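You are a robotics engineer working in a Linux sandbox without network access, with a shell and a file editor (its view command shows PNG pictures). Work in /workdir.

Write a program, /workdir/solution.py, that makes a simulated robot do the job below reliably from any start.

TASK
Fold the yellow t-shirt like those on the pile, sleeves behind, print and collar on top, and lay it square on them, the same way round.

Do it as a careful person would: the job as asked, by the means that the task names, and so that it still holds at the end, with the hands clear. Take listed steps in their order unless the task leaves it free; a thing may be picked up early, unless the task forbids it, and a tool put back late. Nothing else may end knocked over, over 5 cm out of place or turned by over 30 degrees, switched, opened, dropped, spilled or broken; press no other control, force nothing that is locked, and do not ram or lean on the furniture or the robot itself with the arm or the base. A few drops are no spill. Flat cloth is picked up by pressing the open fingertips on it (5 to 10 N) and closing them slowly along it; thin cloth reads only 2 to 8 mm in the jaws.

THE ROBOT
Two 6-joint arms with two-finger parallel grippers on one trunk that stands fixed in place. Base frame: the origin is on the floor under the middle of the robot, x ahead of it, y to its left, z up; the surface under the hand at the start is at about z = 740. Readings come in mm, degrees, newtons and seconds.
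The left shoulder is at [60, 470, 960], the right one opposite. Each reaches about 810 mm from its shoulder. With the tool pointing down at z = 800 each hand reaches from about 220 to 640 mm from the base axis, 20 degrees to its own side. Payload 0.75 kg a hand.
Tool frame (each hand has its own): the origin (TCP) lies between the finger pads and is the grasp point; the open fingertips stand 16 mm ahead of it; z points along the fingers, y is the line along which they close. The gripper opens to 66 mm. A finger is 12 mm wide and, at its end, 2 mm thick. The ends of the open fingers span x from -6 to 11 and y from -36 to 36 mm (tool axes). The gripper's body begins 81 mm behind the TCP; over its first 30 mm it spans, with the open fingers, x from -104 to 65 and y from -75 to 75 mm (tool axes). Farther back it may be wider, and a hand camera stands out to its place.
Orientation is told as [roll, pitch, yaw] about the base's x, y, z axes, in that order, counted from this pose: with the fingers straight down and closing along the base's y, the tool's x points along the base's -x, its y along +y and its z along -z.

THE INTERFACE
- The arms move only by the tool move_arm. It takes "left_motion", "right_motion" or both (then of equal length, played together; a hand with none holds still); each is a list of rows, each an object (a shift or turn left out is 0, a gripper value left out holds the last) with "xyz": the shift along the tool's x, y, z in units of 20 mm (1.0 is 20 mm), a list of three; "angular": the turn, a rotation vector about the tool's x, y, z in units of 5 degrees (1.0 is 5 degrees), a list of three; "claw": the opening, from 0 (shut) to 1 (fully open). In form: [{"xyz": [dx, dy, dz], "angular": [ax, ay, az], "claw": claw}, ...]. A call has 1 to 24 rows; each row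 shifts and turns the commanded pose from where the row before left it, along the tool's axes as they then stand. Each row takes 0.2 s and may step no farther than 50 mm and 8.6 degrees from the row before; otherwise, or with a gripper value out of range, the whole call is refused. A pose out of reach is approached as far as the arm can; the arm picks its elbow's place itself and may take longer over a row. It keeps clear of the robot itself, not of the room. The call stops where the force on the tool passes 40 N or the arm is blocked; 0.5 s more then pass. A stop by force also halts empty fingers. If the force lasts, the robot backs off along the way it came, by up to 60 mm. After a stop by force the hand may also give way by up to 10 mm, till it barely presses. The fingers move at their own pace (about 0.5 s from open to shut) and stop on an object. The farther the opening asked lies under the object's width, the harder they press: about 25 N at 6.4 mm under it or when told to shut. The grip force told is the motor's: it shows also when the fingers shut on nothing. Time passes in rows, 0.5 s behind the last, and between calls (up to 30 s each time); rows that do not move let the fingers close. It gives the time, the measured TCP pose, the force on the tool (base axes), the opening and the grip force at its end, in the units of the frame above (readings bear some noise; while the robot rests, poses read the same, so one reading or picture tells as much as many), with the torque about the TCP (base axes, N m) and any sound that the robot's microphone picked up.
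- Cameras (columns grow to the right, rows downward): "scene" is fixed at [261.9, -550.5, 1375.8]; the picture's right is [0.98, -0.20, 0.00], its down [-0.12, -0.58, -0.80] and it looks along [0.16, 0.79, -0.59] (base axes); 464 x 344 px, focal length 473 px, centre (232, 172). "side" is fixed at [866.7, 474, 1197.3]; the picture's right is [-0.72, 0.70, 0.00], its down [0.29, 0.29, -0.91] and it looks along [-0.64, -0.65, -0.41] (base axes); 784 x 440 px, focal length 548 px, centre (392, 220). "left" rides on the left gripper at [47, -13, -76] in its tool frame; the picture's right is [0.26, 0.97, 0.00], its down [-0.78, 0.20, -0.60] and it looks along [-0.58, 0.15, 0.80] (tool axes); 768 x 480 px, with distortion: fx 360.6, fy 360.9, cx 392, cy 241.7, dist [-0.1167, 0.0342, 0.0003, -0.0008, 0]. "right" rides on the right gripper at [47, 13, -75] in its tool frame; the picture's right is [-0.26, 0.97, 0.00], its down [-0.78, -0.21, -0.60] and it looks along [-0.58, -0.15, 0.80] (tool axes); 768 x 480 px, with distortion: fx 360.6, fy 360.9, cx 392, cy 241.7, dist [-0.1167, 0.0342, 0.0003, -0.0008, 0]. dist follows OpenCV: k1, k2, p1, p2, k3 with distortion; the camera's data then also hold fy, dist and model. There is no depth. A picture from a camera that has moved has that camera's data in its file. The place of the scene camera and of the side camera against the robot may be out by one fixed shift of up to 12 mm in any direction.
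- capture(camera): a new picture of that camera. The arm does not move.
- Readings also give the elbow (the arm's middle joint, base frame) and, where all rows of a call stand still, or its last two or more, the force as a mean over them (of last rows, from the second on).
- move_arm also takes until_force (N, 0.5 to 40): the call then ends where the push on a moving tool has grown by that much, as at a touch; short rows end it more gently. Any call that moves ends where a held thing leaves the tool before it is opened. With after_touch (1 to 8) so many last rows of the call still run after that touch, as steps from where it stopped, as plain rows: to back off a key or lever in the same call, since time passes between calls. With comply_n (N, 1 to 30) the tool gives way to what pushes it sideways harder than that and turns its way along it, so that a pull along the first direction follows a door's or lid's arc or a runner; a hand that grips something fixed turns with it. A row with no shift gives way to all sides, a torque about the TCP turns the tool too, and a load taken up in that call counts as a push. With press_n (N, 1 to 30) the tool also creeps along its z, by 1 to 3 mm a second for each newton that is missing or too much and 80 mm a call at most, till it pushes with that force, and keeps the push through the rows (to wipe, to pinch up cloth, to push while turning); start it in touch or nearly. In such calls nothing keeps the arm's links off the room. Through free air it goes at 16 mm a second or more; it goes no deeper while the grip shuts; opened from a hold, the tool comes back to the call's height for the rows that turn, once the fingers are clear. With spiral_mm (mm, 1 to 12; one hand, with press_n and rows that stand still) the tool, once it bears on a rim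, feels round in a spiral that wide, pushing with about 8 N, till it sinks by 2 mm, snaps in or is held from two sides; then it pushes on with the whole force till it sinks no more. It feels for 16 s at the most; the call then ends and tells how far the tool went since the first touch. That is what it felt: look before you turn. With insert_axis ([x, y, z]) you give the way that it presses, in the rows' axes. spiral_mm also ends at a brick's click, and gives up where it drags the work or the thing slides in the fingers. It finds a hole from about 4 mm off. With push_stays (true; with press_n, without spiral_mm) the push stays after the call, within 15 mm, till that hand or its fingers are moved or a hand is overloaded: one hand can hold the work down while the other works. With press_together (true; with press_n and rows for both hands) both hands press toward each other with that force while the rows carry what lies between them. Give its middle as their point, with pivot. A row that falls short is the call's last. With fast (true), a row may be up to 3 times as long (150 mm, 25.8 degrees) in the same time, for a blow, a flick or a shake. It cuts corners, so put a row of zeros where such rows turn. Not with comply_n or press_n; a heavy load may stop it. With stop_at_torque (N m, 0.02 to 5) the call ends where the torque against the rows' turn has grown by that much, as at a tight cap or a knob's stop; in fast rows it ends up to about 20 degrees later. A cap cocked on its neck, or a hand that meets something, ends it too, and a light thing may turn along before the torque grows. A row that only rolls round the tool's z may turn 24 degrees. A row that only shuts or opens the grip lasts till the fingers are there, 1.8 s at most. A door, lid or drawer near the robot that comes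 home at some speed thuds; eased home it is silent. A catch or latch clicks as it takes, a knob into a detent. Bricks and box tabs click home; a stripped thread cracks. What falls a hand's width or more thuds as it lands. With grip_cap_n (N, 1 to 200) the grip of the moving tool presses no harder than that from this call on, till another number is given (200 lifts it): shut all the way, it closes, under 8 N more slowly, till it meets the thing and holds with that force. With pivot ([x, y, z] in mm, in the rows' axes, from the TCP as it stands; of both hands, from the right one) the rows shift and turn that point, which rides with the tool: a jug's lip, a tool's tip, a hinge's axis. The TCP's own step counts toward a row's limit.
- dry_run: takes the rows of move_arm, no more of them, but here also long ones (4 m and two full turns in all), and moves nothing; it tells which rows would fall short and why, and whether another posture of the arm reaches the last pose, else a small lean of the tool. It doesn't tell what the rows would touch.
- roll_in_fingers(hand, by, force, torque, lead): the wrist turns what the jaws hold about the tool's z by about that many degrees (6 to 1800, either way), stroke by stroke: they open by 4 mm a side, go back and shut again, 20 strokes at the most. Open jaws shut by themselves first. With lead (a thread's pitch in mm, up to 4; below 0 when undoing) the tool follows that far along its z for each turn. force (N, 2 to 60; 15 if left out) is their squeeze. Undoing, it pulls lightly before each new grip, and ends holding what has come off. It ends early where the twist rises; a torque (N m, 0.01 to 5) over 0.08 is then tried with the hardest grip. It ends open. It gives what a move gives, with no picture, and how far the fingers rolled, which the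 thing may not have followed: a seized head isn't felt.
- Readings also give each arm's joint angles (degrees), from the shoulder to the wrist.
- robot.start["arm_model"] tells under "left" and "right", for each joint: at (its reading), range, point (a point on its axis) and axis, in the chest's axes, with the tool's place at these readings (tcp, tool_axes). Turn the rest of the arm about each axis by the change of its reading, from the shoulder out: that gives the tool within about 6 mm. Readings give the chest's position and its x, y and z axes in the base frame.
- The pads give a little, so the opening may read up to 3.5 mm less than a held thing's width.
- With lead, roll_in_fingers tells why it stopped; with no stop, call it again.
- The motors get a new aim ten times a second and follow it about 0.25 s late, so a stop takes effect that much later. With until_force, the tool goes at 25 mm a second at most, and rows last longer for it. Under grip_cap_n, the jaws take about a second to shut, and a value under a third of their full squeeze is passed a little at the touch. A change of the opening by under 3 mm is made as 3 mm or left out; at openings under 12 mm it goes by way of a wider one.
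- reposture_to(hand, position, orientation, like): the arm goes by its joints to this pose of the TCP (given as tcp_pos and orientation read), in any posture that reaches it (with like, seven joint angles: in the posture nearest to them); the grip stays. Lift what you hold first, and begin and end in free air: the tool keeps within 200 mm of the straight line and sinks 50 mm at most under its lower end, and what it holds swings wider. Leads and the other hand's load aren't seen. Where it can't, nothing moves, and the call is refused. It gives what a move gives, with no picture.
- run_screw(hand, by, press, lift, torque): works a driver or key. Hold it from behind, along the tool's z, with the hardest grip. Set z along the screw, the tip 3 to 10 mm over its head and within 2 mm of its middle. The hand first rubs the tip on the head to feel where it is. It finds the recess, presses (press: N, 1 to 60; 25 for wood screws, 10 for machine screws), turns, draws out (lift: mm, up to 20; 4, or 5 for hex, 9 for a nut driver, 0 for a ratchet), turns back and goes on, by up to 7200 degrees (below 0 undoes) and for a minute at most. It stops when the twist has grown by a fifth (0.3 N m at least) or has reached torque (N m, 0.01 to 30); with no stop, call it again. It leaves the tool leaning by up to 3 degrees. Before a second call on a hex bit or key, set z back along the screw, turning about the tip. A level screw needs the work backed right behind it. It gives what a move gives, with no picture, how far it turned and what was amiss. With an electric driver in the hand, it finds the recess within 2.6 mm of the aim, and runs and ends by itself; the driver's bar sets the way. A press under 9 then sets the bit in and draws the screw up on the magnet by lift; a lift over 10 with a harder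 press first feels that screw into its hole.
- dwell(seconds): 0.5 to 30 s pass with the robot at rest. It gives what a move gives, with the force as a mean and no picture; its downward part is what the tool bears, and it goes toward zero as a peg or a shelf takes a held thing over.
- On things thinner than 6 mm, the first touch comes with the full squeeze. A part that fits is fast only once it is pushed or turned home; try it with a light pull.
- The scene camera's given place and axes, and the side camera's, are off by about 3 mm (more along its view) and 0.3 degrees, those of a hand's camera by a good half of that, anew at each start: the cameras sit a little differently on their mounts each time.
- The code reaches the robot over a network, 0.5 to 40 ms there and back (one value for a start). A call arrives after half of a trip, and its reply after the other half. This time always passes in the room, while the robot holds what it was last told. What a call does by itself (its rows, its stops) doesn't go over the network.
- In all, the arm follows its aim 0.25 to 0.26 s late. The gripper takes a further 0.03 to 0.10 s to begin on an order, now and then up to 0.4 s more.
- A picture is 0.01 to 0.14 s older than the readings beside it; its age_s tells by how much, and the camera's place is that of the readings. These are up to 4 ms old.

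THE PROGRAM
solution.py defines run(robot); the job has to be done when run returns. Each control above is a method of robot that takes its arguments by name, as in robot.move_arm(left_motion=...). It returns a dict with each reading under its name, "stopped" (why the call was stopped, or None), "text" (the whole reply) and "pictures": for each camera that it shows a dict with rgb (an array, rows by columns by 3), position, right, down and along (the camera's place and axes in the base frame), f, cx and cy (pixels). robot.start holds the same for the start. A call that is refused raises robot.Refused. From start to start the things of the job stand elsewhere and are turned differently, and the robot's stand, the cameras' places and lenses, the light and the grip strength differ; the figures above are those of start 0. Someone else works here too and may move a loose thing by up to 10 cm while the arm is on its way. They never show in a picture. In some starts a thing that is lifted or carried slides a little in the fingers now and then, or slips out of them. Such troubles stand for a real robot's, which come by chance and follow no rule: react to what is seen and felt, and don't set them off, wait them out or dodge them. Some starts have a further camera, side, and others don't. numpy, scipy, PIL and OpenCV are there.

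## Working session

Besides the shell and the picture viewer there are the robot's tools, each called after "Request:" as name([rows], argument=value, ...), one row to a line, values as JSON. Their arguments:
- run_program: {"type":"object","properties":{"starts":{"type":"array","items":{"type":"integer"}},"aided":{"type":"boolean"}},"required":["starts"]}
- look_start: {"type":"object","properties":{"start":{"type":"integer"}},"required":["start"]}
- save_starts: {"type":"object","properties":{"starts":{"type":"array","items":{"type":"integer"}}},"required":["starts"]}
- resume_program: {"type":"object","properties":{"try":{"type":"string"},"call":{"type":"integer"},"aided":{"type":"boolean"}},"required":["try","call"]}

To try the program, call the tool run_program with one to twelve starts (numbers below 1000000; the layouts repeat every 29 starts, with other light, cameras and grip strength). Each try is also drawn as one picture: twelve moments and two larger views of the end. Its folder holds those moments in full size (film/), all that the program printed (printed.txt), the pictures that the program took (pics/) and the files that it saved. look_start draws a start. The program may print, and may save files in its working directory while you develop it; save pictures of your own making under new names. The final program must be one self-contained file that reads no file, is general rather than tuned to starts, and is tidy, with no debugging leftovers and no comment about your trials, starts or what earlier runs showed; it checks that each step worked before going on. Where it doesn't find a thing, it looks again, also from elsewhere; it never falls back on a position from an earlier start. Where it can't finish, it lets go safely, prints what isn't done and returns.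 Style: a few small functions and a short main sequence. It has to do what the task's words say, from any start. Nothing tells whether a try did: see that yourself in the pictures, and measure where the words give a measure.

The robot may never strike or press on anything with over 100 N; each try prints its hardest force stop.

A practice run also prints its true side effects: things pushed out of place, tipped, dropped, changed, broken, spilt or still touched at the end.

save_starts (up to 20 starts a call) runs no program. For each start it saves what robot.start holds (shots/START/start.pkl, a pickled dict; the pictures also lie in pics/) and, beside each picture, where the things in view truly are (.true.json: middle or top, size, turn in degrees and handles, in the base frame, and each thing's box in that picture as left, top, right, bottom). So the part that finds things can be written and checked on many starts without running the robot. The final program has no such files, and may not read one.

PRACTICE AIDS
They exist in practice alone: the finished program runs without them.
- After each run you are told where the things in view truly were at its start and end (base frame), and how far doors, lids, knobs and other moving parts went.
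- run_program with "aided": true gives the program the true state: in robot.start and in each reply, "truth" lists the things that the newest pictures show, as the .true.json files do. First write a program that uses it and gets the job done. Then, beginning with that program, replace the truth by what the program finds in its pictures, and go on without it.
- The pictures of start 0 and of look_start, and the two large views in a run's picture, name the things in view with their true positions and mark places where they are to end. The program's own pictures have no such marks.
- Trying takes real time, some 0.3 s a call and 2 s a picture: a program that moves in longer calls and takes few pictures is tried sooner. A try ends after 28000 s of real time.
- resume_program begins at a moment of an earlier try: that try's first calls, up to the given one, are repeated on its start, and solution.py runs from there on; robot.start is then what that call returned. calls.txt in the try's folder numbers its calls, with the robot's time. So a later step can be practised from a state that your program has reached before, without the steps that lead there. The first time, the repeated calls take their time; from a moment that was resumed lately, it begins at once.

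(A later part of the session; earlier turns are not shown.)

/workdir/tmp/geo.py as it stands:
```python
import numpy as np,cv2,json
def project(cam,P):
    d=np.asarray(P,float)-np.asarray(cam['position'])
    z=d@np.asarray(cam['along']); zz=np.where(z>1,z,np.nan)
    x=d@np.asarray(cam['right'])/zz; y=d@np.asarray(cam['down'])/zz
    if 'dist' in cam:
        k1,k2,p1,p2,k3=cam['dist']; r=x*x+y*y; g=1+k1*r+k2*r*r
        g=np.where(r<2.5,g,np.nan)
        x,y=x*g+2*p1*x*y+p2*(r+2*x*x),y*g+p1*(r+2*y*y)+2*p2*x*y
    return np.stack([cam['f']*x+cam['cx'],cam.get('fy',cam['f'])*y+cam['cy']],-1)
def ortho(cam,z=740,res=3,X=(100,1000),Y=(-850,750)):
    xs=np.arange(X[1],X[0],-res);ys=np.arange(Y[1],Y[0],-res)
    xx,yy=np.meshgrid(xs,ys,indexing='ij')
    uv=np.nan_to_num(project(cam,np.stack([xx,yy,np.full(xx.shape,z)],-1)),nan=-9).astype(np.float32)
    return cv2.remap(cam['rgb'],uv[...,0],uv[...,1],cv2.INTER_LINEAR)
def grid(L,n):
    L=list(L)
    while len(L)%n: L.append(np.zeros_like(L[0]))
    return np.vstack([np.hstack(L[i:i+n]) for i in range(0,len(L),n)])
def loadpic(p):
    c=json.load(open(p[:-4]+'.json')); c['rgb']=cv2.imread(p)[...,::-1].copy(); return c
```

View /workdir/tmp/a.png

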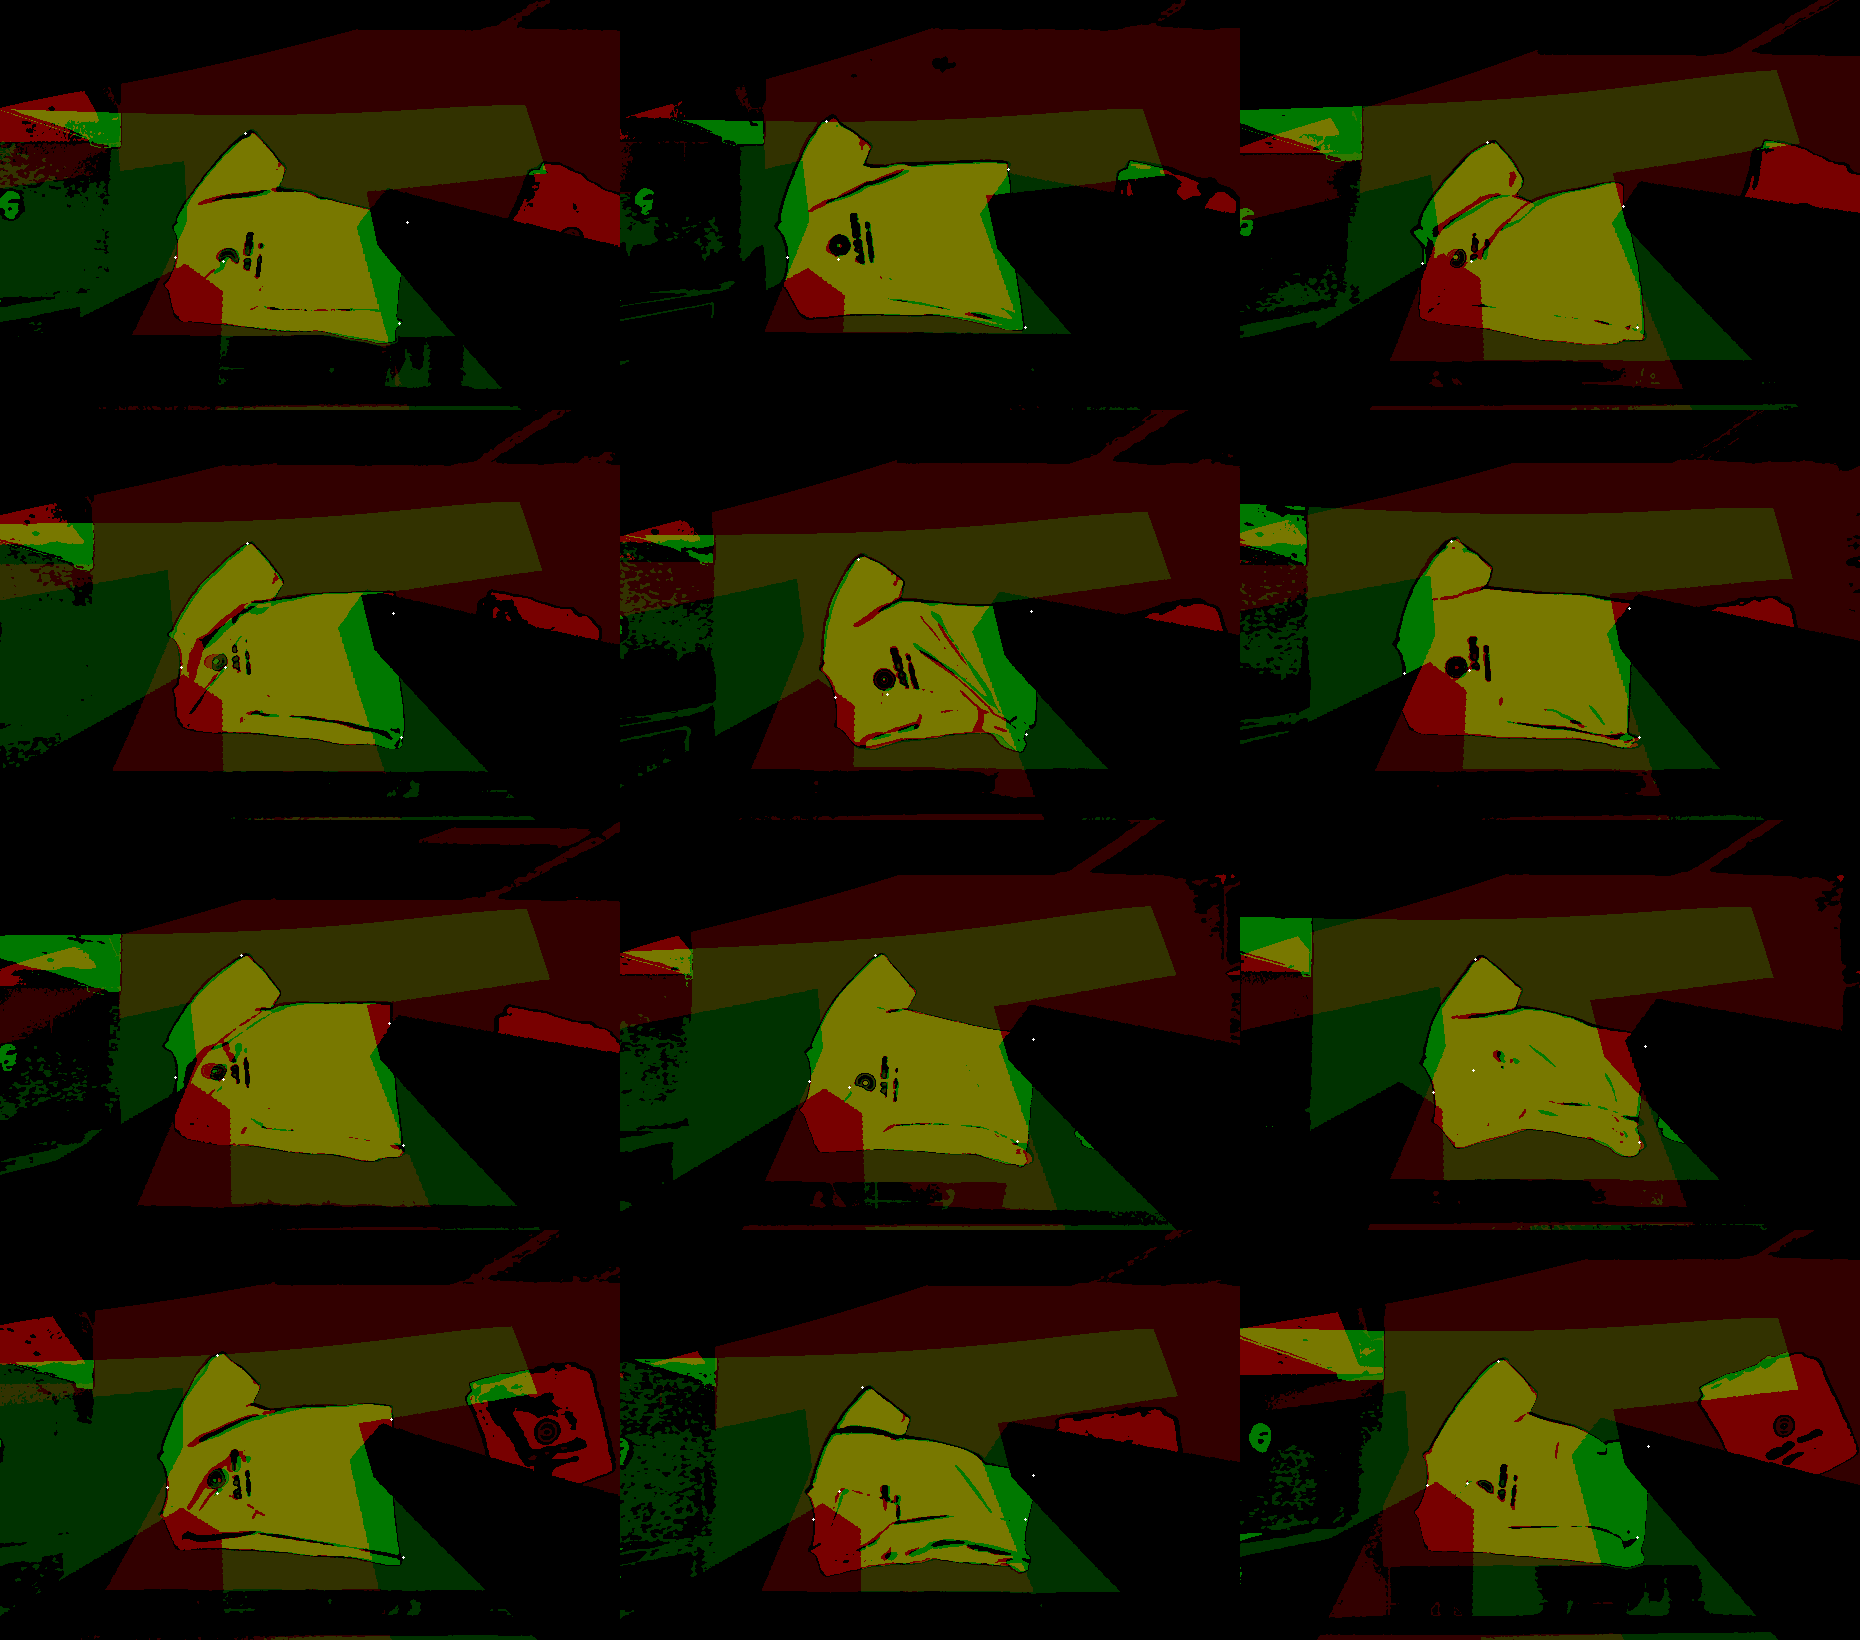

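```bash
cd /workdir && ls && ls dev tmp runs | head -150 && cat dev/b2.py
```

```text
dev
pics
runs
shots
solution.py
start0
tmp
dev:
b2.py
base.py
e1.py
e2.py
e3.py
e4.py
e5.py
see.py

runs:
002_start1
004_start1
005_start11
005_start18
005_start21
005_start24
005_start3
005_start9
006_start11
006_start18
006_start21
006_start9
007_start10
007_start11
007_start14
007_start18
007_start21
007_start24
007_start28
007_start3
007_start5
007_start6
007_start7
007_start9
008_start10
008_start11
008_start14
008_start18
008_start21
008_start24
008_start28
008_start3
008_start5
008_start6
008_start7
008_start9
009_start10
009_start11
009_start14
009_start18
009_start21
009_start24
009_start28
009_start3
009_start5
009_start6
009_start7
009_start9

tmp:
a.png
ba.py
c1.py
fake.py
geo.py
h.py
l
log.txt
m.py
m2.py
m3.py
m4.py
m5.py
o.png
p.py
p2.py
sc.png
sd.png
sheet.py
st.py
import time
import cv2
import numpy as np
from scipy.spatial.transform import Rotation as Rot

DOWN = np.diag([-1.0, 1.0, -1.0])
HANDS = ("left", "right")
TABLE = 740.0
SHOULDER = {"left": np.array([60., 470, 960]), "right": np.array([60., -470, 960])}
LOG = open("log.txt", "w")
np.set_printoptions(suppress=True, precision=1, linewidth=200)
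def log(*a):
    print(*a, file=LOG, flush=True)

def vec(*a):
    return np.array(a, float)

def unit(v):
    return v / (np.linalg.norm(v) + 1e-9)

def bearing(v):
    return np.degrees(np.arctan2(v[1], v[0]))

def heading(a):
    return vec(np.cos(np.radians(a)), np.sin(np.radians(a)))

def wrap(a, period=360):
    return (a + period / 2) % period - period / 2

def rotation(pose):
    lean = Rot.from_rotvec([pose[4], -pose[3], 0], degrees=True)
    return (lean * Rot.from_euler("z", pose[5], degrees=True)).as_matrix() @ DOWN

def slack(hand, p, lean):
    """how far inside the arm's range the tool is at p, for each of these leans"""
    lean = np.radians(np.atleast_2d(lean))
    tilt = np.linalg.norm(lean, axis=1)
    z = np.c_[lean * np.sinc(tilt / np.pi)[:, None], -np.cos(tilt)]
    d = p - 200 * z - SHOULDER[hand]
    r, span = np.hypot(d[:, 0], d[:, 1]), np.linalg.norm(d, axis=1)
    phi, bend = np.arctan2(r, d[:, 2]), np.arccos(np.minimum(span / 606, 1))
    fore = np.c_[d[:, :2] * (np.sin(phi + bend) / r)[:, None], np.cos(phi + bend)]
    wrist = np.degrees(np.arccos(np.clip((fore * z).sum(1), -1, 1)))
    return np.min([595 - span, 2 * (78.8 - np.degrees(phi - bend)), 2 * (120 - wrist)], axis=0)

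def outward(hand, p):
    return bearing(np.asarray(p)[:2] - SHOULDER[hand][:2])

def aim(hand, p, yaw=None, lean=(0, 0)):
    return np.r_[p, lean, outward(hand, p) if yaw is None else yaw]

def reachable(hand, pose):
    """the pose, leaning away from the shoulder as far as the arm needs"""
    leans = np.linspace(pose[3:5], 110 * heading(outward(hand, pose)), 220)
    s = slack(hand, pose[:3], leans)
    return np.r_[pose[:3], leans[np.minimum(s, 0).argmax()], pose[5]]

def level(hand, p, close):
    """a pose at p with level fingertips that close as nearly as possible along the given bearing"""
    az = outward(hand, p)
    bias = -25 if hand == 'left' else 25
    rel = wrap(close + 90 - az - bias, 180) + bias
    for cut in range(0, 120, 5):
        yaw = az + np.sign(rel) * max(abs(rel) - cut, 0)
        for tilt in range(0, 47, 2):
            pose = np.r_[p, tilt * heading(yaw), yaw]
            if slack(hand, p, pose[3:5])[0] >= 0:
                return pose
    log("UNREACHABLE level", hand, p)
    return np.r_[p, 46 * heading(az), az]

def up(pose, dz):
    return pose + vec(0, 0, dz, 0, 0, 0)

class Bot:
    def __init__(s, robot):
        s.r = robot
        s.last = robot.start
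        s.cmd = {h: s.read(h) for h in HANDS}
        s.sent = dict(s.cmd)
        s.truth = s.pile = None
    def read(s, h):
        p = vec(*s.last[h + "_tcp_pos"])
        R = Rot.from_euler("xyz", s.last[h + "_orientation"], degrees=True).as_matrix() @ DOWN
        lean = unit(R[:2, 2]) * np.degrees(np.arccos(np.clip(-R[2, 2], -1, 1)))
        rest = rotation(np.r_[p, lean, 0]).T @ R
        az = outward(h, p)
        return np.r_[p, lean, az + wrap(-bearing(rest[:, 0]) - az)]
    def go(s, left=None, right=None, step=48, turn=8, claw=None, **kw):
        T = {h: [s.cmd[h], *np.atleast_2d(t)] for h, t in zip(HANDS, (left, right)) if t is not None}
        rows = {h: [] for h in T}
        for i in range(1, max(map(len, T.values()))):
            legs = {h: (t[min(i, len(t)) - 1], t[min(i, len(t) - 1)]) for h, t in T.items()}
            st = step[i - 1] if isinstance(step, list) else step
            P = {h: np.array([reachable(h, p) for p in np.linspace(a, b, 13)]) for h, (a, b) in legs.items()}
            for h in T: P[h][0] = s.sent[h]; s.sent[h] = P[h][-1]
            cost = np.max([np.maximum(np.linalg.norm(d[:, :3], axis=1) / st, [np.degrees(Rot.from_matrix(rotation(p).T @ rotation(q)).magnitude()) / turn for p, q in zip(P[h], P[h][1:])]) for h in T for d in [np.diff(P[h], axis=0)]], axis=0)
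            t = np.r_[0, np.cumsum(cost + 1e-6)]
            for h in T:
                Q = np.array([np.interp(np.linspace(0, t[-1], int(t[-1]) + 2), t, col) for col in P[h].T]).T
                for p, q in zip(Q, Q[1:]):
                    R = rotation(p)
                    row = {"xyz": list(R.T @ (q - p)[:3] / 20), "angular": list(Rot.from_matrix(R.T @ rotation(q)).as_rotvec(degrees=True) / 5)}
                    if claw is not None: row["claw"] = claw[h] if isinstance(claw, dict) else claw
                    rows[h].append(row)
        for h in T: s.cmd[h] = T[h][-1].copy()
        n = len(next(iter(rows.values())))
        for i in range(0, n, 24):
            s.call("move_arm", **{h + "_motion": rows[h][i:i + 24] for h in T}, **kw)
            if s.last["stopped"] or "out of reach" in s.last["text"]:
                for h in T: s.cmd[h] = s.sent[h] = s.read(h)
                return False
        return True
    def swift(s, **kw):
        return s.go(step=90, turn=22, fast=True, **kw)
    def grip(s, hands, claw, **kw):
        s.call("move_arm", **{h + "_motion": [{"claw": claw}] for h in hands}, **kw)
    def call(s, name, **kw):
        t = time.time()
        s.last = L = getattr(s.r, name)(**kw)
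        log(f"[{name} real {time.time()-t:.1f} t={L['t']}] stop={L['stopped']}", [l for l in L['text'].split('\n') if ':' not in l[:32] and 'joints allow' not in l])
        for h in HANDS:
            if h + "_motion" in kw:
                log("   ", h, len(kw[h + "_motion"]), "cmd", s.sent[h].round(), "err", (s.read(h) - s.sent[h]).round(), "F", L[h + "_force"], "w", L[h + "_gripper_width"], L[h + "_gripper_force"])
        return L
    def snap(s, *cams):
        out = []
        for c in cams:
            if c not in s.r.start["pictures"] and c == "side" and not s.side: continue
            r = s.r.capture(camera=c)
            out.append(r["pictures"][c])
            for t in r.get("truth") or []:
                if "own_corners" in t: s.truth = t
                elif "size" in t and t["centre"][2] > 760: s.pile = t
            if not any('own_corners' in t for t in r.get('truth') or []): log('no truth in', c)
        if s.truth: log("[capture]", cams, {k: v for k, v in s.truth.items() if k not in ("name", "box")})
        return out
    side = False

def pinch(b, spots, opening=40, top=TABLE, lift=40):
    """spots: hand -> (place of the inner fingertip, bearing towards the other one)"""
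    P = {}
    for h, (q, out) in spots.items():
        pose = level(h, np.r_[q + heading(out) * opening / 2, top + 16], out)
        c = heading(pose[5] + 90)
        k = c @ heading(out)
        mid = q + (c * np.sign(k) if abs(k) > .3 else 0) * opening / 2
        R = rotation(pose)
        pose[:2] = mid - 16 * R[:2, 2]
        pose[2] = top - min((R @ [x, 0, 16])[2] for x in (-6, 11))
        P[h] = pose
        log("pinch", h, q, out, "close", wrap(pose[5] + 90 - out, 180))
    b.swift(**{h: up(p, 90) for h, p in P.items()}, claw=opening / 66)
    b.go(**{h: [up(p, 30), up(p, -6)] for h, p in P.items()}, step=[30, 18])
    b.grip(P, 0, grip_cap_n=25)
    if lift: b.go(**{h: up(p, lift) for h, p in P.items()}, step=25)
    return P

def let_go(b, hands, opening=.4, back=35):
    b.grip(hands, opening)
    P = {h: b.sent[h] - np.r_[rotation(b.sent[h])[:, 2] * back, 0, 0, 0] for h in hands}
    b.go(**{h: [up(p, 5), up(p, 70)] for h, p in P.items()}, step=[20, 40])

def view(hand, x, y, z=1280):
    side = 1 if hand == "left" else -1
    az = outward(hand, (x, y))
    return aim(hand, vec(x, y, z), az - 160 * side, 36 * heading(az))
```

```bash
cd /workdir && cat dev/e5.py && cat dev/see.py && cat tmp/h.py
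```

```text
NECK, TIP, HEM = vec(20, 0), vec(108, 268), vec(475, 170)
FOLD = 111

class Frame:
    """u runs from the collar to the hem, v across"""
    def __init__(s, model, seen):
        m, w = (np.array([complex(*p[:2]) for p in P]) for P in (model, seen))
        s.k = np.vdot(m - m.mean(), w - w.mean()); s.k /= abs(s.k)
        s.o = w.mean() - s.k * m.mean()
        s.angle = np.degrees(np.angle(s.k))
        log("frame", np.round(s.o), round(s.angle), np.round((w - s.o) / s.k - m))
    def __call__(s, u, v):
        z = s.o + s.k * complex(u, v)
        return vec(z.real, z.imag)

def lay(b, L, R, drop, far, yaws, tilt=40, low=22):
    """the hands start at x = far and end at L and R"""
    ends = dict(left=L, right=R)
    rise = {h: aim(h, np.r_[b.cmd[h][:2], max(900, b.cmd[h][2])], b.cmd[h][5]) for h in HANDS}
    high = {h: aim(h, vec(x, ends[h][1], TABLE + drop + 45), y, (20, 0)) for h, x, y in zip(HANDS, far, yaws)}
    mid = {h: aim(h, vec((rise[h][0] + high[h][0]) / 2 - 40, (rise[h][1] + high[h][1]) / 2, TABLE + drop + 20), y, (10, 0)) for h, y in zip(HANDS, yaws)}
    b.go(**{h: [rise[h], mid[h], high[h]] for h in HANDS})
    b.snap('scene', 'side')
    b.go(**{h: [up(high[h], -30), aim(h, np.r_[ends[h] + (60, 0), TABLE + 85], y, (tilt, 0)), aim(h, np.r_[ends[h], TABLE + low], y, (tilt, 0))] for h, y in zip(HANDS, yaws)})

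def overview(b, right=True):
    b.swift(left=view('left', 450, 300), right=view('right', 430, -130, 1240) if right else None, claw=1)
    b.snap('scene', 'side', 'left', *(['right'] if right else []))

def run(robot):
    b = Bot(robot)
    b.side = 'side' in robot.start['pictures']
    th = [t for t in robot.start['truth'] if 'own_corners' in t][0]
    c = np.array(th['centre'])
    var = [478, 463, 440, 461, 432, 466, 391, 389, 444, 409, 359, 499].index(int(c[0]))
    log('variant', var)
    b.pile = max((t for t in robot.start['truth'] if 'size' in t), key=lambda t: t['centre'][2])
    OP = (40, 52, 30)[var % 3]; BITE = (20, 28, 16)[var % 3]
    see = lambda: b.snap('scene', 'side')
    own = lambda: np.array(b.truth['own_corners'])[:, :2]
    b.swift(left=view('left', 450, 330), right=view('right', 450, -440))
    b.snap('left', 'right')
    yA = max(-200, b.pile['centre'][1] + 200)
    s = own()[2]; d = unit(c[:2] - s)
    pinch(b, {'left': (s + 15 * d + 26 * heading(bearing(d) + 90), bearing(d) - 90)}, 52)
    b.go(left=[aim('left', vec(400, 100, 1000)), aim('left', vec(400, 30, 1370), None, 70 * heading(-52))])
    see()
    o = np.array(b.truth['own_corners']); drop = o[0, 2] - TABLE
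    b.go(left=[aim('left', vec(400, 70, 1370 - drop - 60), None, 60 * heading(-50)), aim('left', vec(400, 260, 1370 - drop - 170), None, 40 * heading(-32))])
    b.swift(right=aim('right', vec(340, -60, 980), 70))
    see(); b.snap('right')
    pinch(b, {'right': (own()[0] + (-20, 15), 0)}, 40)
    lay(b, vec(290, yA + 560), vec(290, yA), 300, (660, 660), (-90, 90), 20, 35)
    let_go(b, ['left'], 1)
    overview(b, False)
    # the shoulder
    F = Frame([NECK, TIP], [b.truth['neck'], own()[3]])
    P = pinch(b, {'left': (F(55, 110), F.angle + 90)}, OP)
    y = max(-130, yA)
    yl = P['left'][5] - F.angle - 90
    lay(b, vec(305, y + 418), vec(265, y), 400, (780, 690), (yl, 90), 20, 25)
    see()
    let_go(b, HANDS)
    overview(b)
    # the fold line
    o = own()
    F = Frame([NECK, TIP, HEM], [b.truth['neck'], o[2], o[1]])
    P = pinch(b, {'left': (F(45, FOLD - OP / 2), F.angle + 90), 'right': (F(460, FOLD - OP / 2), F.angle + 90)}, OP)
    yaws = [P[h][5] - F.angle - 90 for h in HANDS]
    XN, YH = 300, -65
    lay(b, vec(XN + OP / 2, YH + 435), vec(XN + OP / 2, YH + 12), 365, (790, 690), yaws, 45)
    see()
    let_go(b, HANDS)
    overview(b)
    # the far flap
    o = own()
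    F = Frame([NECK, TIP, HEM], [b.truth['neck'], o[3], o[0]])
    tip, hem = o[3] + heading(F.angle) * 15 - heading(F.angle + 90) * (BITE + 5), o[0] - heading(F.angle) * 15 - heading(F.angle + 90) * BITE
    P = pinch(b, {'left': (tip, F.angle + 90), 'right': (hem, F.angle + 90)}, OP, lift=0)
    n = heading(F.angle + 90)
    paths = {}
    for h, q in (('left', tip), ('right', hem)):
        r = (q - F(0, FOLD)) @ n
        paths[h] = [aim(h, np.r_[q - n * r * (1 - np.cos(a)), TABLE + 26 + .7 * r * np.sin(a)], P[h][5] + k * ((-90 if h == 'left' else 90) - P[h][5]), 45 * k * n) for k, a in ((k, k * np.pi) for k in (.2, .4, .6, .8, 1))]
    b.go(**paths)
    see()
    let_go(b, HANDS)
    overview(b)
    # the half fold
    a = heading(F.angle)
    if var % 4 < 3:
        P = pinch(b, {'left': (F(475 - BITE, 80), F.angle), 'right': (F(475 - BITE, -80), F.angle)}, OP)
        side = dict(left=80, right=-80)
        def at(y, z): return {h: aim(h, np.r_[F(0, v)[0], y + (F(0, v) - F(0, 0))[1], TABLE + z], P[h][5]) for h, v in side.items()}
        W = [at(-50, 150), at(-50, 310)]
        b.go(**{h: [w[h] for w in W] for h in HANDS})
        see()
        yc = b.truth['neck'][1] + 20 - BITE
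        W = [at(yc - 230, 230), at(yc - 130, 170), at(yc - 50, 90), at(yc, 35)]
        b.go(**{h: [w[h] for w in W] for h in HANDS})
        see()
        let_go(b, HANDS)
    else:
        P = pinch(b, {'left': (F(475 - BITE, 0), F.angle)}, OP)
        r = 237 - BITE
        b.go(left=[aim('left', np.r_[F(237 + r * np.cos(k * np.pi), 0), TABLE + 35 + .7 * r * np.sin(k * np.pi)], P['left'][5]) for k in (.2, .4, .6, .8, 1)])
        see()
        let_go(b, ['left'])
    overview(b)
    # the carry
    o = own(); neck = np.array(b.truth['neck'][:2])
    length = 240 + ((o[0] + o[1]) / 2 - neck + 20 * a) @ a / 2
    G = lambda u, v: neck + a * (u - 20) + n * v
    v = (-107, -107, 0, 107)[var // 3]
    corner = G(length, v); d = unit(G(length / 2, 0) - corner)
    deep = 40 if v else 28
    P = pinch(b, {'right': (corner + deep * d, bearing(-d))}, 60)
    pile = b.pile; pc = np.array(pile['centre'][:2]); pa = pile['yaw'] + 90
    goal = pc - 122 * heading(pa) + v * heading(pa + 90); d2 = unit(pc - goal); span = 2 * np.linalg.norm(pc - goal) - deep
    end = goal + deep * d2
    yaw = P['right'][5] + bearing(d2) - bearing(d) + 180
    yaw = outward('right', end) + wrap(yaw - outward('right', end))
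    b.go(right=[aim('right', np.r_[corner + d * 120, TABLE + 200], P['right'][5]), aim('right', np.r_[corner + d * 140, 781 + span + 60], P['right'][5])])
    see()
    b.go(right=aim('right', np.r_[end + d2 * (span + 25), 781 + span + 50], yaw))
    see()
    b.go(right=[aim('right', np.r_[end + d2 * (span + 20), 781 + span + 15], yaw), aim('right', np.r_[end + d2 * 50, 781 + 65], yaw, 30 * d2), aim('right', np.r_[end - 8 * d2, 781 + 24], yaw, 40 * d2)], step=35)
    see()
    let_go(b, ['right'], .5)
    b.swift(right=view('right', pc[0], pc[1] - 70, 1200), claw=1)
    see(); b.snap('right')
    print(b.last['t'], var)

# ---------------------------------------------------------------- seeing

RES, ORIGIN, SHAPE = 2.0, vec(120, -780), (410, 720)
GRID = ORIGIN + RES * np.stack(np.indices(SHAPE), -1)
FINGERS = ([(0, 120), (300, 108), (300, 180), (140, 480), (0, 480)],
           [(480, 200), (508, 165), (768, 285), (768, 480), (525, 480)])


def blur(image, sigma):
    return cv2.GaussianBlur(image.astype(np.float32), (0, 0), sigma)


def disc(radius):
    return cv2.getStructuringElement(cv2.MORPH_ELLIPSE, (2 * int(radius / RES) + 1,) * 2)


def morph(mask, kind, radius):
    return cv2.morphologyEx(mask.astype(np.uint8), kind, disc(radius)) > 0


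class View:
    """One picture, with a correction (turn in degrees, shift in mm) of its camera's pose."""

    def __init__(self, name, picture, turn=(0, 0, 0)):
        self.name, self.picture = name, picture
        self.prior = np.r_[turn, 0, 0, 0]
        self.fix = self.prior.copy()
        self.spread = vec(3, 3, 3, 6, 6, 6) if name in HANDS else vec(.3, .3, .3, 8, 8, 8)
        self.lens = np.array([[picture["f"], 0, picture["cx"]],
                              [0, picture.get("fy", picture["f"]), picture["cy"]], [0, 0, 1.]])
        self.dist = np.array(picture.get("dist", np.zeros(5)), float)
        free = np.ones(picture["rgb"].shape[:2], np.uint8)
        for finger in map(np.array, FINGERS if name in HANDS else ()):
            if name == "right":
                finger[:, 0] = np.where(finger[:, 0] < 768, 784 - finger[:, 0], 0)
            cv2.fillPoly(free, [finger], 0)
        self.layers = np.dstack([np.log(blur(picture["rgb"], .7) + 3), free]).astype(np.float32)

    def pose(self, fix=None):
        fix = self.fix if fix is None else fix
        axes = np.array([self.picture[k] for k in ("right", "down", "along")], float)
        return self.picture["position"] + fix[3:], cv2.Rodrigues(np.radians(fix[:3]))[0].T @ axes

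    def rays(self, xy, z=TABLE):
        position, axes = self.pose()
        return (np.concatenate([xy, np.full(xy.shape[:-1] + (1,), z)], -1) - position) @ axes.T

    def hits(self, rays, fix):
        position, axes = self.pose(fix)
        d = rays @ axes
        return position[:2] + d[:, :2] * (TABLE - position[2]) / d[:, 2:]

    def from_above(self, z=TABLE):
        """The logarithm of the colours on the grid at this height, and where they are seen."""
        rays = self.rays(GRID, z)
        u = rays[..., :2] / np.maximum(rays[..., 2:], 1)
        r = np.minimum((u ** 2).sum(-1, keepdims=True), 3)
        u = u * (1 + self.dist[0] * r + self.dist[1] * r * r) * self.lens.diagonal()[:2] + self.lens[:2, 2]
        top = cv2.remap(self.layers, np.clip(u, -9, 9999).astype(np.float32), None, cv2.INTER_LINEAR)
        steep = self.pose()[0][2] - z > .33 * np.linalg.norm(rays, axis=-1)
        return top[..., :3], (top[..., 3] > .99) & steep

    def classes(self, z=TABLE):
        """The colours, and the masks of cloth, of the table's wood and of all that is seen."""
        colour, seen = self.from_above(z)
        red, yellow = colour[..., 0] - colour[..., 1], colour[..., 1] - colour[..., 2]
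        lit = seen & (colour.mean(-1) > 3.2)
        wood = lit & (red > .08) & (yellow < .36) & (yellow < red)
        return colour, lit & (yellow > .48), wood, seen

    def grain(self):
        """The wood's grain from above, and where it shows."""
        colour, _, wood, _ = self.classes()
        mask = morph(wood, cv2.MORPH_ERODE, 6).astype(np.float32)
        mean = lambda image, sigma: blur(image * mask, sigma) / (blur(mask, sigma) + 1e-4)
        bands = [mean(c, 1.5) - mean(c, 7) for c in (colour[..., 0] - colour[..., 2], colour.mean(-1))]
        return np.dstack([b * mask / (np.sqrt(mean(b * b, 14)) + 1e-3) for b in bands]), mask


def grain_matches(a, b, reach, half=22):
    """Pairs of places at which two views show the same patch of grain."""
    cover = [cv2.blur(mask, (2 * half + 1,) * 2, borderType=cv2.BORDER_CONSTANT) for _, mask in (a, b)]
    pairs = []
    for i, j in np.argwhere(((cover[0] > .85) & (cover[1] > .6))[half:-half:18, half:-half:18]) * 18:
        i0, j0 = max(i - reach, 0), max(j - reach, 0)
        patch = a[0][i:i + 2 * half + 1, j:j + 2 * half + 1]
        score = cv2.matchTemplate(b[0][i0:i + 2 * half + reach + 1, j0:j + 2 * half + reach + 1], patch, cv2.TM_CCORR)
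        u, v = np.unravel_index(score.argmax(), score.shape)
        if score[u, v] > .42 * patch.size and 0 < u < score.shape[0] - 1 and 0 < v < score.shape[1] - 1:
            pairs.append([(i, j), (i0 + u, j0 + v)])
    return ORIGIN + RES * (np.reshape(pairs, (-1, 2, 2)) + half)


def register(views, known=(), passes=((40, 10), (12, 3), (5, 2))):
    """Correct the views' poses until they agree on the grain, with each other and with the known ones."""
    everyone = [*views, *known]
    for reach, tolerance in passes:
        for view in views:
            view.texture = view.grain()
        links = [(i, j, a.rays(m[:, 0]), b.rays(m[:, 1])) for i, a in enumerate(views)
                 for j, b in enumerate(everyone) if j > i
                 for m in [grain_matches(a.texture, b.texture, reach)] if len(m) >= 4]

        def misfit(x):
            fix = [*x.reshape(-1, 6), *(view.fix for view in known)]
            out = [(f - view.prior) / view.spread for f, view in zip(fix, views)]
            for i, j, a, b in links:
                gap = (everyone[i].hits(a, fix[i]) - everyone[j].hits(b, fix[j])) / tolerance
                size = (gap ** 2).sum(1, keepdims=True) + 1e-9
                out.append(.5 * (gap * np.sqrt(np.log1p(size) / size)).ravel())
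            return np.concatenate(out)

        best = least_squares(misfit, np.ravel([view.fix for view in views]), max_nfev=20).x
        for view, fix in zip(views, best.reshape(-1, 6)):
            view.fix = fix
    for view in views:
        view.texture = view.grain()
import sys,glob,time,ast,pickle,os; sys.path.insert(0,'/workdir/tmp')
from geo import grid,loadpic
from scipy.optimize import least_squares
from scipy import ndimage
src=open('/workdir/dev/b2.py').read().replace('open("log.txt", "w")','None')
exec(src); exec(open('/workdir/dev/see.py').read())
def V(f,**k):
    c=loadpic(f); c['position']=np.array(c['position']); v=View(f[:-4].split('_')[-1],c,**k); v.f=f; return v
def show(colour,seen=None):
    im=np.clip(np.exp(colour)-3,0,255).astype(np.uint8)
    if seen is not None: im[~seen]=0
    return im
def px(p): return tuple(int(round(a)) for a in ((np.asarray(p)-ORIGIN)/RES)[::-1])
def flip(im): return np.ascontiguousarray(im[::-1,::-1])
def truths(d):
    return [(l[:l.index('{')],ast.literal_eval(l[l.index('{'):])) for l in open(d+'/log.txt') if l.startswith('[capture]')]
```

```bash
cd /workdir && cat tmp/st.py tmp/geo.py tmp/sheet.py tmp/fake.py; ls runs/009_start24 runs/009_start24/pics; cut -c1-110 runs/009_start24/calls.txt | sed -n 55,125p
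```

```text
# usage: st.py run cam idx,idx.. starts...   ortho views, one row a start
import sys,glob; sys.path.insert(0,'/workdir/tmp')
from geo import *
run,cam,idx=sys.argv[1],sys.argv[2],[int(i) for i in sys.argv[3].split(',')]
L=[];res=2
for s in sys.argv[4:]:
    F=sorted(glob.glob(f'runs/{run}_start{s}/pics/*{cam}.png'))
    for i in idx:
        if i>=len(F): L.append(np.zeros_like(L[0])); continue
        im=ortho(loadpic(F[i]),z=744,res=res,X=(170,770),Y=(-250,500)).copy()
        for x in range(200,800,100):
            for y in range(-200,500,100): cv2.circle(im,((500-y)//res,(770-x)//res),1,(0,255,0) if y else (255,0,0),-1)
        cv2.putText(im,f'{s}:{F[i][-12:-4]}',(3,12),0,.4,(0,255,255)); L.append(im)
cv2.imwrite('tmp/a.png',grid(L,len(idx))[...,::-1])
import numpy as np,cv2,json
def project(cam,P):
    d=np.asarray(P,float)-np.asarray(cam['position'])
    z=d@np.asarray(cam['along']); zz=np.where(z>1,z,np.nan)
    x=d@np.asarray(cam['right'])/zz; y=d@np.asarray(cam['down'])/zz
    if 'dist' in cam:
        k1,k2,p1,p2,k3=cam['dist']; r=x*x+y*y; g=1+k1*r+k2*r*r
        g=np.where(r<2.5,g,np.nan)
        x,y=x*g+2*p1*x*y+p2*(r+2*x*x),y*g+p1*(r+2*y*y)+2*p2*x*y
    return np.stack([cam['f']*x+cam['cx'],cam.get('fy',cam['f'])*y+cam['cy']],-1)
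def ortho(cam,z=740,res=3,X=(100,1000),Y=(-850,750)):
    xs=np.arange(X[1],X[0],-res);ys=np.arange(Y[1],Y[0],-res)
    xx,yy=np.meshgrid(xs,ys,indexing='ij')
    uv=np.nan_to_num(project(cam,np.stack([xx,yy,np.full(xx.shape,z)],-1)),nan=-9).astype(np.float32)
    return cv2.remap(cam['rgb'],uv[...,0],uv[...,1],cv2.INTER_LINEAR)
def grid(L,n):
    L=list(L)
    while len(L)%n: L.append(np.zeros_like(L[0]))
    return np.vstack([np.hstack(L[i:i+n]) for i in range(0,len(L),n)])
def loadpic(p):
    c=json.load(open(p[:-4]+'.json')); c['rgb']=cv2.imread(p)[...,::-1].copy(); return c
import sys,glob; sys.path.insert(0,'/workdir/tmp')
from geo import *
# usage: sheet.py ncols w pattern...
n,w=int(sys.argv[1]),int(sys.argv[2]); L=[]
for p in sys.argv[3:]:
    for f in sorted(glob.glob(p)):
        im=cv2.imread(f); h=w*2//3; s=min(w/im.shape[1],h/im.shape[0]); im=cv2.resize(im,None,fx=s,fy=s,interpolation=cv2.INTER_AREA)
        o=np.zeros((h,w,3),np.uint8); o[:im.shape[0],:im.shape[1]]=im[:h,:w]
        cv2.putText(o,f.split('/')[-3].split('start')[-1]+':'+f.split('/')[-1][:-4],(3,14),0,.45,(0,255,0),1); L.append(o)
cv2.imwrite('/workdir/tmp/a.png',grid(L,n))
# kinematic stand-in to catch coding errors
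import sys,pickle,numpy as np,os
os.chdir('/workdir/tmp'); sys.path.insert(0,'/workdir')
from scipy.spatial.transform import Rotation as Rot
import solution as S
class R:
    Refused=Exception
    def __init__(s):
        s.start=pickle.load(open('/workdir/shots/11/start.pkl','rb')); s.t=0; s.n=0
        s.p={h:np.array(s.start[h+'_tcp_pos'],float) for h in S.HANDS}
        s.R={h:Rot.from_euler('xyz',s.start[h+'_orientation'],degrees=True).as_matrix()@S.DOWN for h in S.HANDS}
        s.start['truth']=s.truth()
    def truth(s):
        st=[dict(own_corners=[[461,243,741],[489,202,742],[429,103,764],[447,170,741]],neck=[460,173,803]),
            dict(own_corners=[[415,-2,865],[398,175,755],[417,241,1068],[395,80,741]],neck=[317,262,854]),
            dict(own_corners=[[294,-205,781],[351,0,742],[329,308,748],[558,-29,751]],neck=[428,212,742]),
            dict(own_corners=[[240,-140,781],[580,-140,742],[678,227,748],[358,220,751]],neck=[410,315,742]),
            dict(own_corners=[[580,-65,781],[360,-65,742],[460,300,748],[678,302,751]],neck=[410,390,742]),
            dict(own_corners=[[460,180,781],[360,180,742],[460,80,748],[360,80,751]],neck=[410,160,742])][min(s.n,5)]
        return [dict(st,centre=[float(sys.argv[1]),200,780]),dict(size=1,centre=[483,-421,771],yaw=-107)]
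    def rep(s):
        d=dict(t=round(s.t,1),stopped=None,text='')
        for h in S.HANDS:
            d.update({h+'_tcp_pos':list(s.p[h]),h+'_orientation':list(Rot.from_matrix(s.R[h]@S.DOWN).as_euler('xyz',degrees=True)),h+'_force':0,h+'_gripper_width':4,h+'_gripper_force':25})
        return d
    def move_arm(s,fast=False,**k):
        if 'grip_cap_n' in k: s.n+=1
        for h in S.HANDS:
            rows=k.get(h+'_motion',[])
            for r in rows:
                x=np.array(r.get('xyz',[0,0,0]))*20;a=np.array(r.get('angular',[0,0,0]))*5
                assert np.linalg.norm(x)<=(150 if fast else 50) and np.linalg.norm(a)<=(25.8 if fast else 8.6)
                s.p[h]=s.p[h]+s.R[h]@x; s.R[h]=s.R[h]@Rot.from_rotvec(a,degrees=True).as_matrix()
                q=S.Bot.read(type('B',(),{'last':s.rep()}),h)
                if S.slack(h,q[:3],q[3:5])[0]<-4: S.log('  !! path',h,q,S.slack(h,q[:3],q[3:5]))
        s.t+=.5+.2*max(len(k.get(h+'_motion',[])) for h in S.HANDS)
        return s.rep()
    def capture(s,camera):
        return dict(s.rep(),pictures={camera:0},truth=s.truth())
S.run(R())
runs/009_start24:
calls.txt
film
film.png
log.txt
pics
printed.txt
solution.py

runs/009_start24/pics:
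000_left.json
000_left.png
000_right.json
000_right.png
000_scene.json
000_scene.png
000_side.json
000_side.png
002_left.json
002_left.png
003_right.json
003_right.png
011_scene.json
011_scene.png
012_side.json
012_side.png
015_scene.json
015_scene.png
016_side.json
016_side.png
017_right.json
017_right.png
024_scene.json
024_scene.png
025_side.json
025_side.png
031_scene.json
031_scene.png
032_side.json
032_side.png
033_left.json
033_left.png
040_scene.json
040_scene.png
041_side.json
041_side.png
043_scene.json
043_scene.png
044_side.json
044_side.png
048_scene.json
048_scene.png
049_side.json
049_side.png
050_left.json
050_left.png
051_right.json
051_right.png
059_scene.json
059_scene.png
060_side.json
060_side.png
062_scene.json
062_scene.png
063_side.json
063_side.png
067_scene.json
067_scene.png
068_side.json
068_side.png
069_left.json
069_left.png
070_right.json
070_right.png
076_scene.json
076_scene.png
077_side.json
077_side.png
081_scene.json
081_scene.png
082_side.json
082_side.png
083_left.json
083_left.png
084_right.json
084_right.png
091_scene.json
091_scene.png
092_side.json
092_side.png
094_scene.json
094_scene.png
095_side.json
095_side.png
100_scene.json
100_scene.png
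101_side.json
101_side.png
102_left.json
102_left.png
103_right.json
103_right.png
110_scene.json
110_scene.png
111_side.json
111_side.png
113_scene.json
113_scene.png
114_side.json
114_side.png
116_scene.json
116_scene.png
117_side.json
117_side.png
121_scene.json
121_scene.png
122_side.json
122_side.png
123_right.json
123_right.png
55 68.8 s capture
56 68.8 s capture
57 70.2 s move_arm
58 71.1 s move_arm
59 73.5 s move_arm
60 73.5 s capture
61 73.5 s capture
62 73.5 s capture
63 73.5 s capture
64 75.5 s move_arm
65 77.2 s move_arm
66 78.7 s move_arm
67 82.0 s move_arm
68 82.0 s capture
69 82.0 s capture
70 82.9 s move_arm
71 84.2 s move_arm
72 86.0 s move_arm
73 86.0 s capture
74 86.1 s capture
75 86.1 s capture
76 86.1 s capture
77 88.4 s move_arm
78 89.6 s move_arm
79 90.9 s move_arm
80 91.5 s move_arm
81 92.3 s move_arm
82 92.3 s capture
83 92.3 s capture
84 93.1 s move_arm
85 93.1 s capture
86 93.1 s capture
87 94.9 s move_arm
88 96.3 s move_arm
89 98.8 s move_arm
90 98.8 s capture
91 98.8 s capture
92 98.8 s capture
93 98.8 s capture
94 100.4 s move_arm
95 102.1 s move_arm
96 104.6 s move_arm
97 105.5 s move_arm
98 108.0 s move_arm
99 108.0 s capture
100 108.0 s capture
101 113.3 s move_arm
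102 113.3 s capture
103 113.3 s capture
104 117.1 s move_arm
105 117.1 s capture
106 117.1 s capture
107 118.0 s move_arm
108 119.4 s move_arm
109 121.9 s move_arm
110 121.9 s capture
111 121.9 s capture
112 121.9 s capture
```

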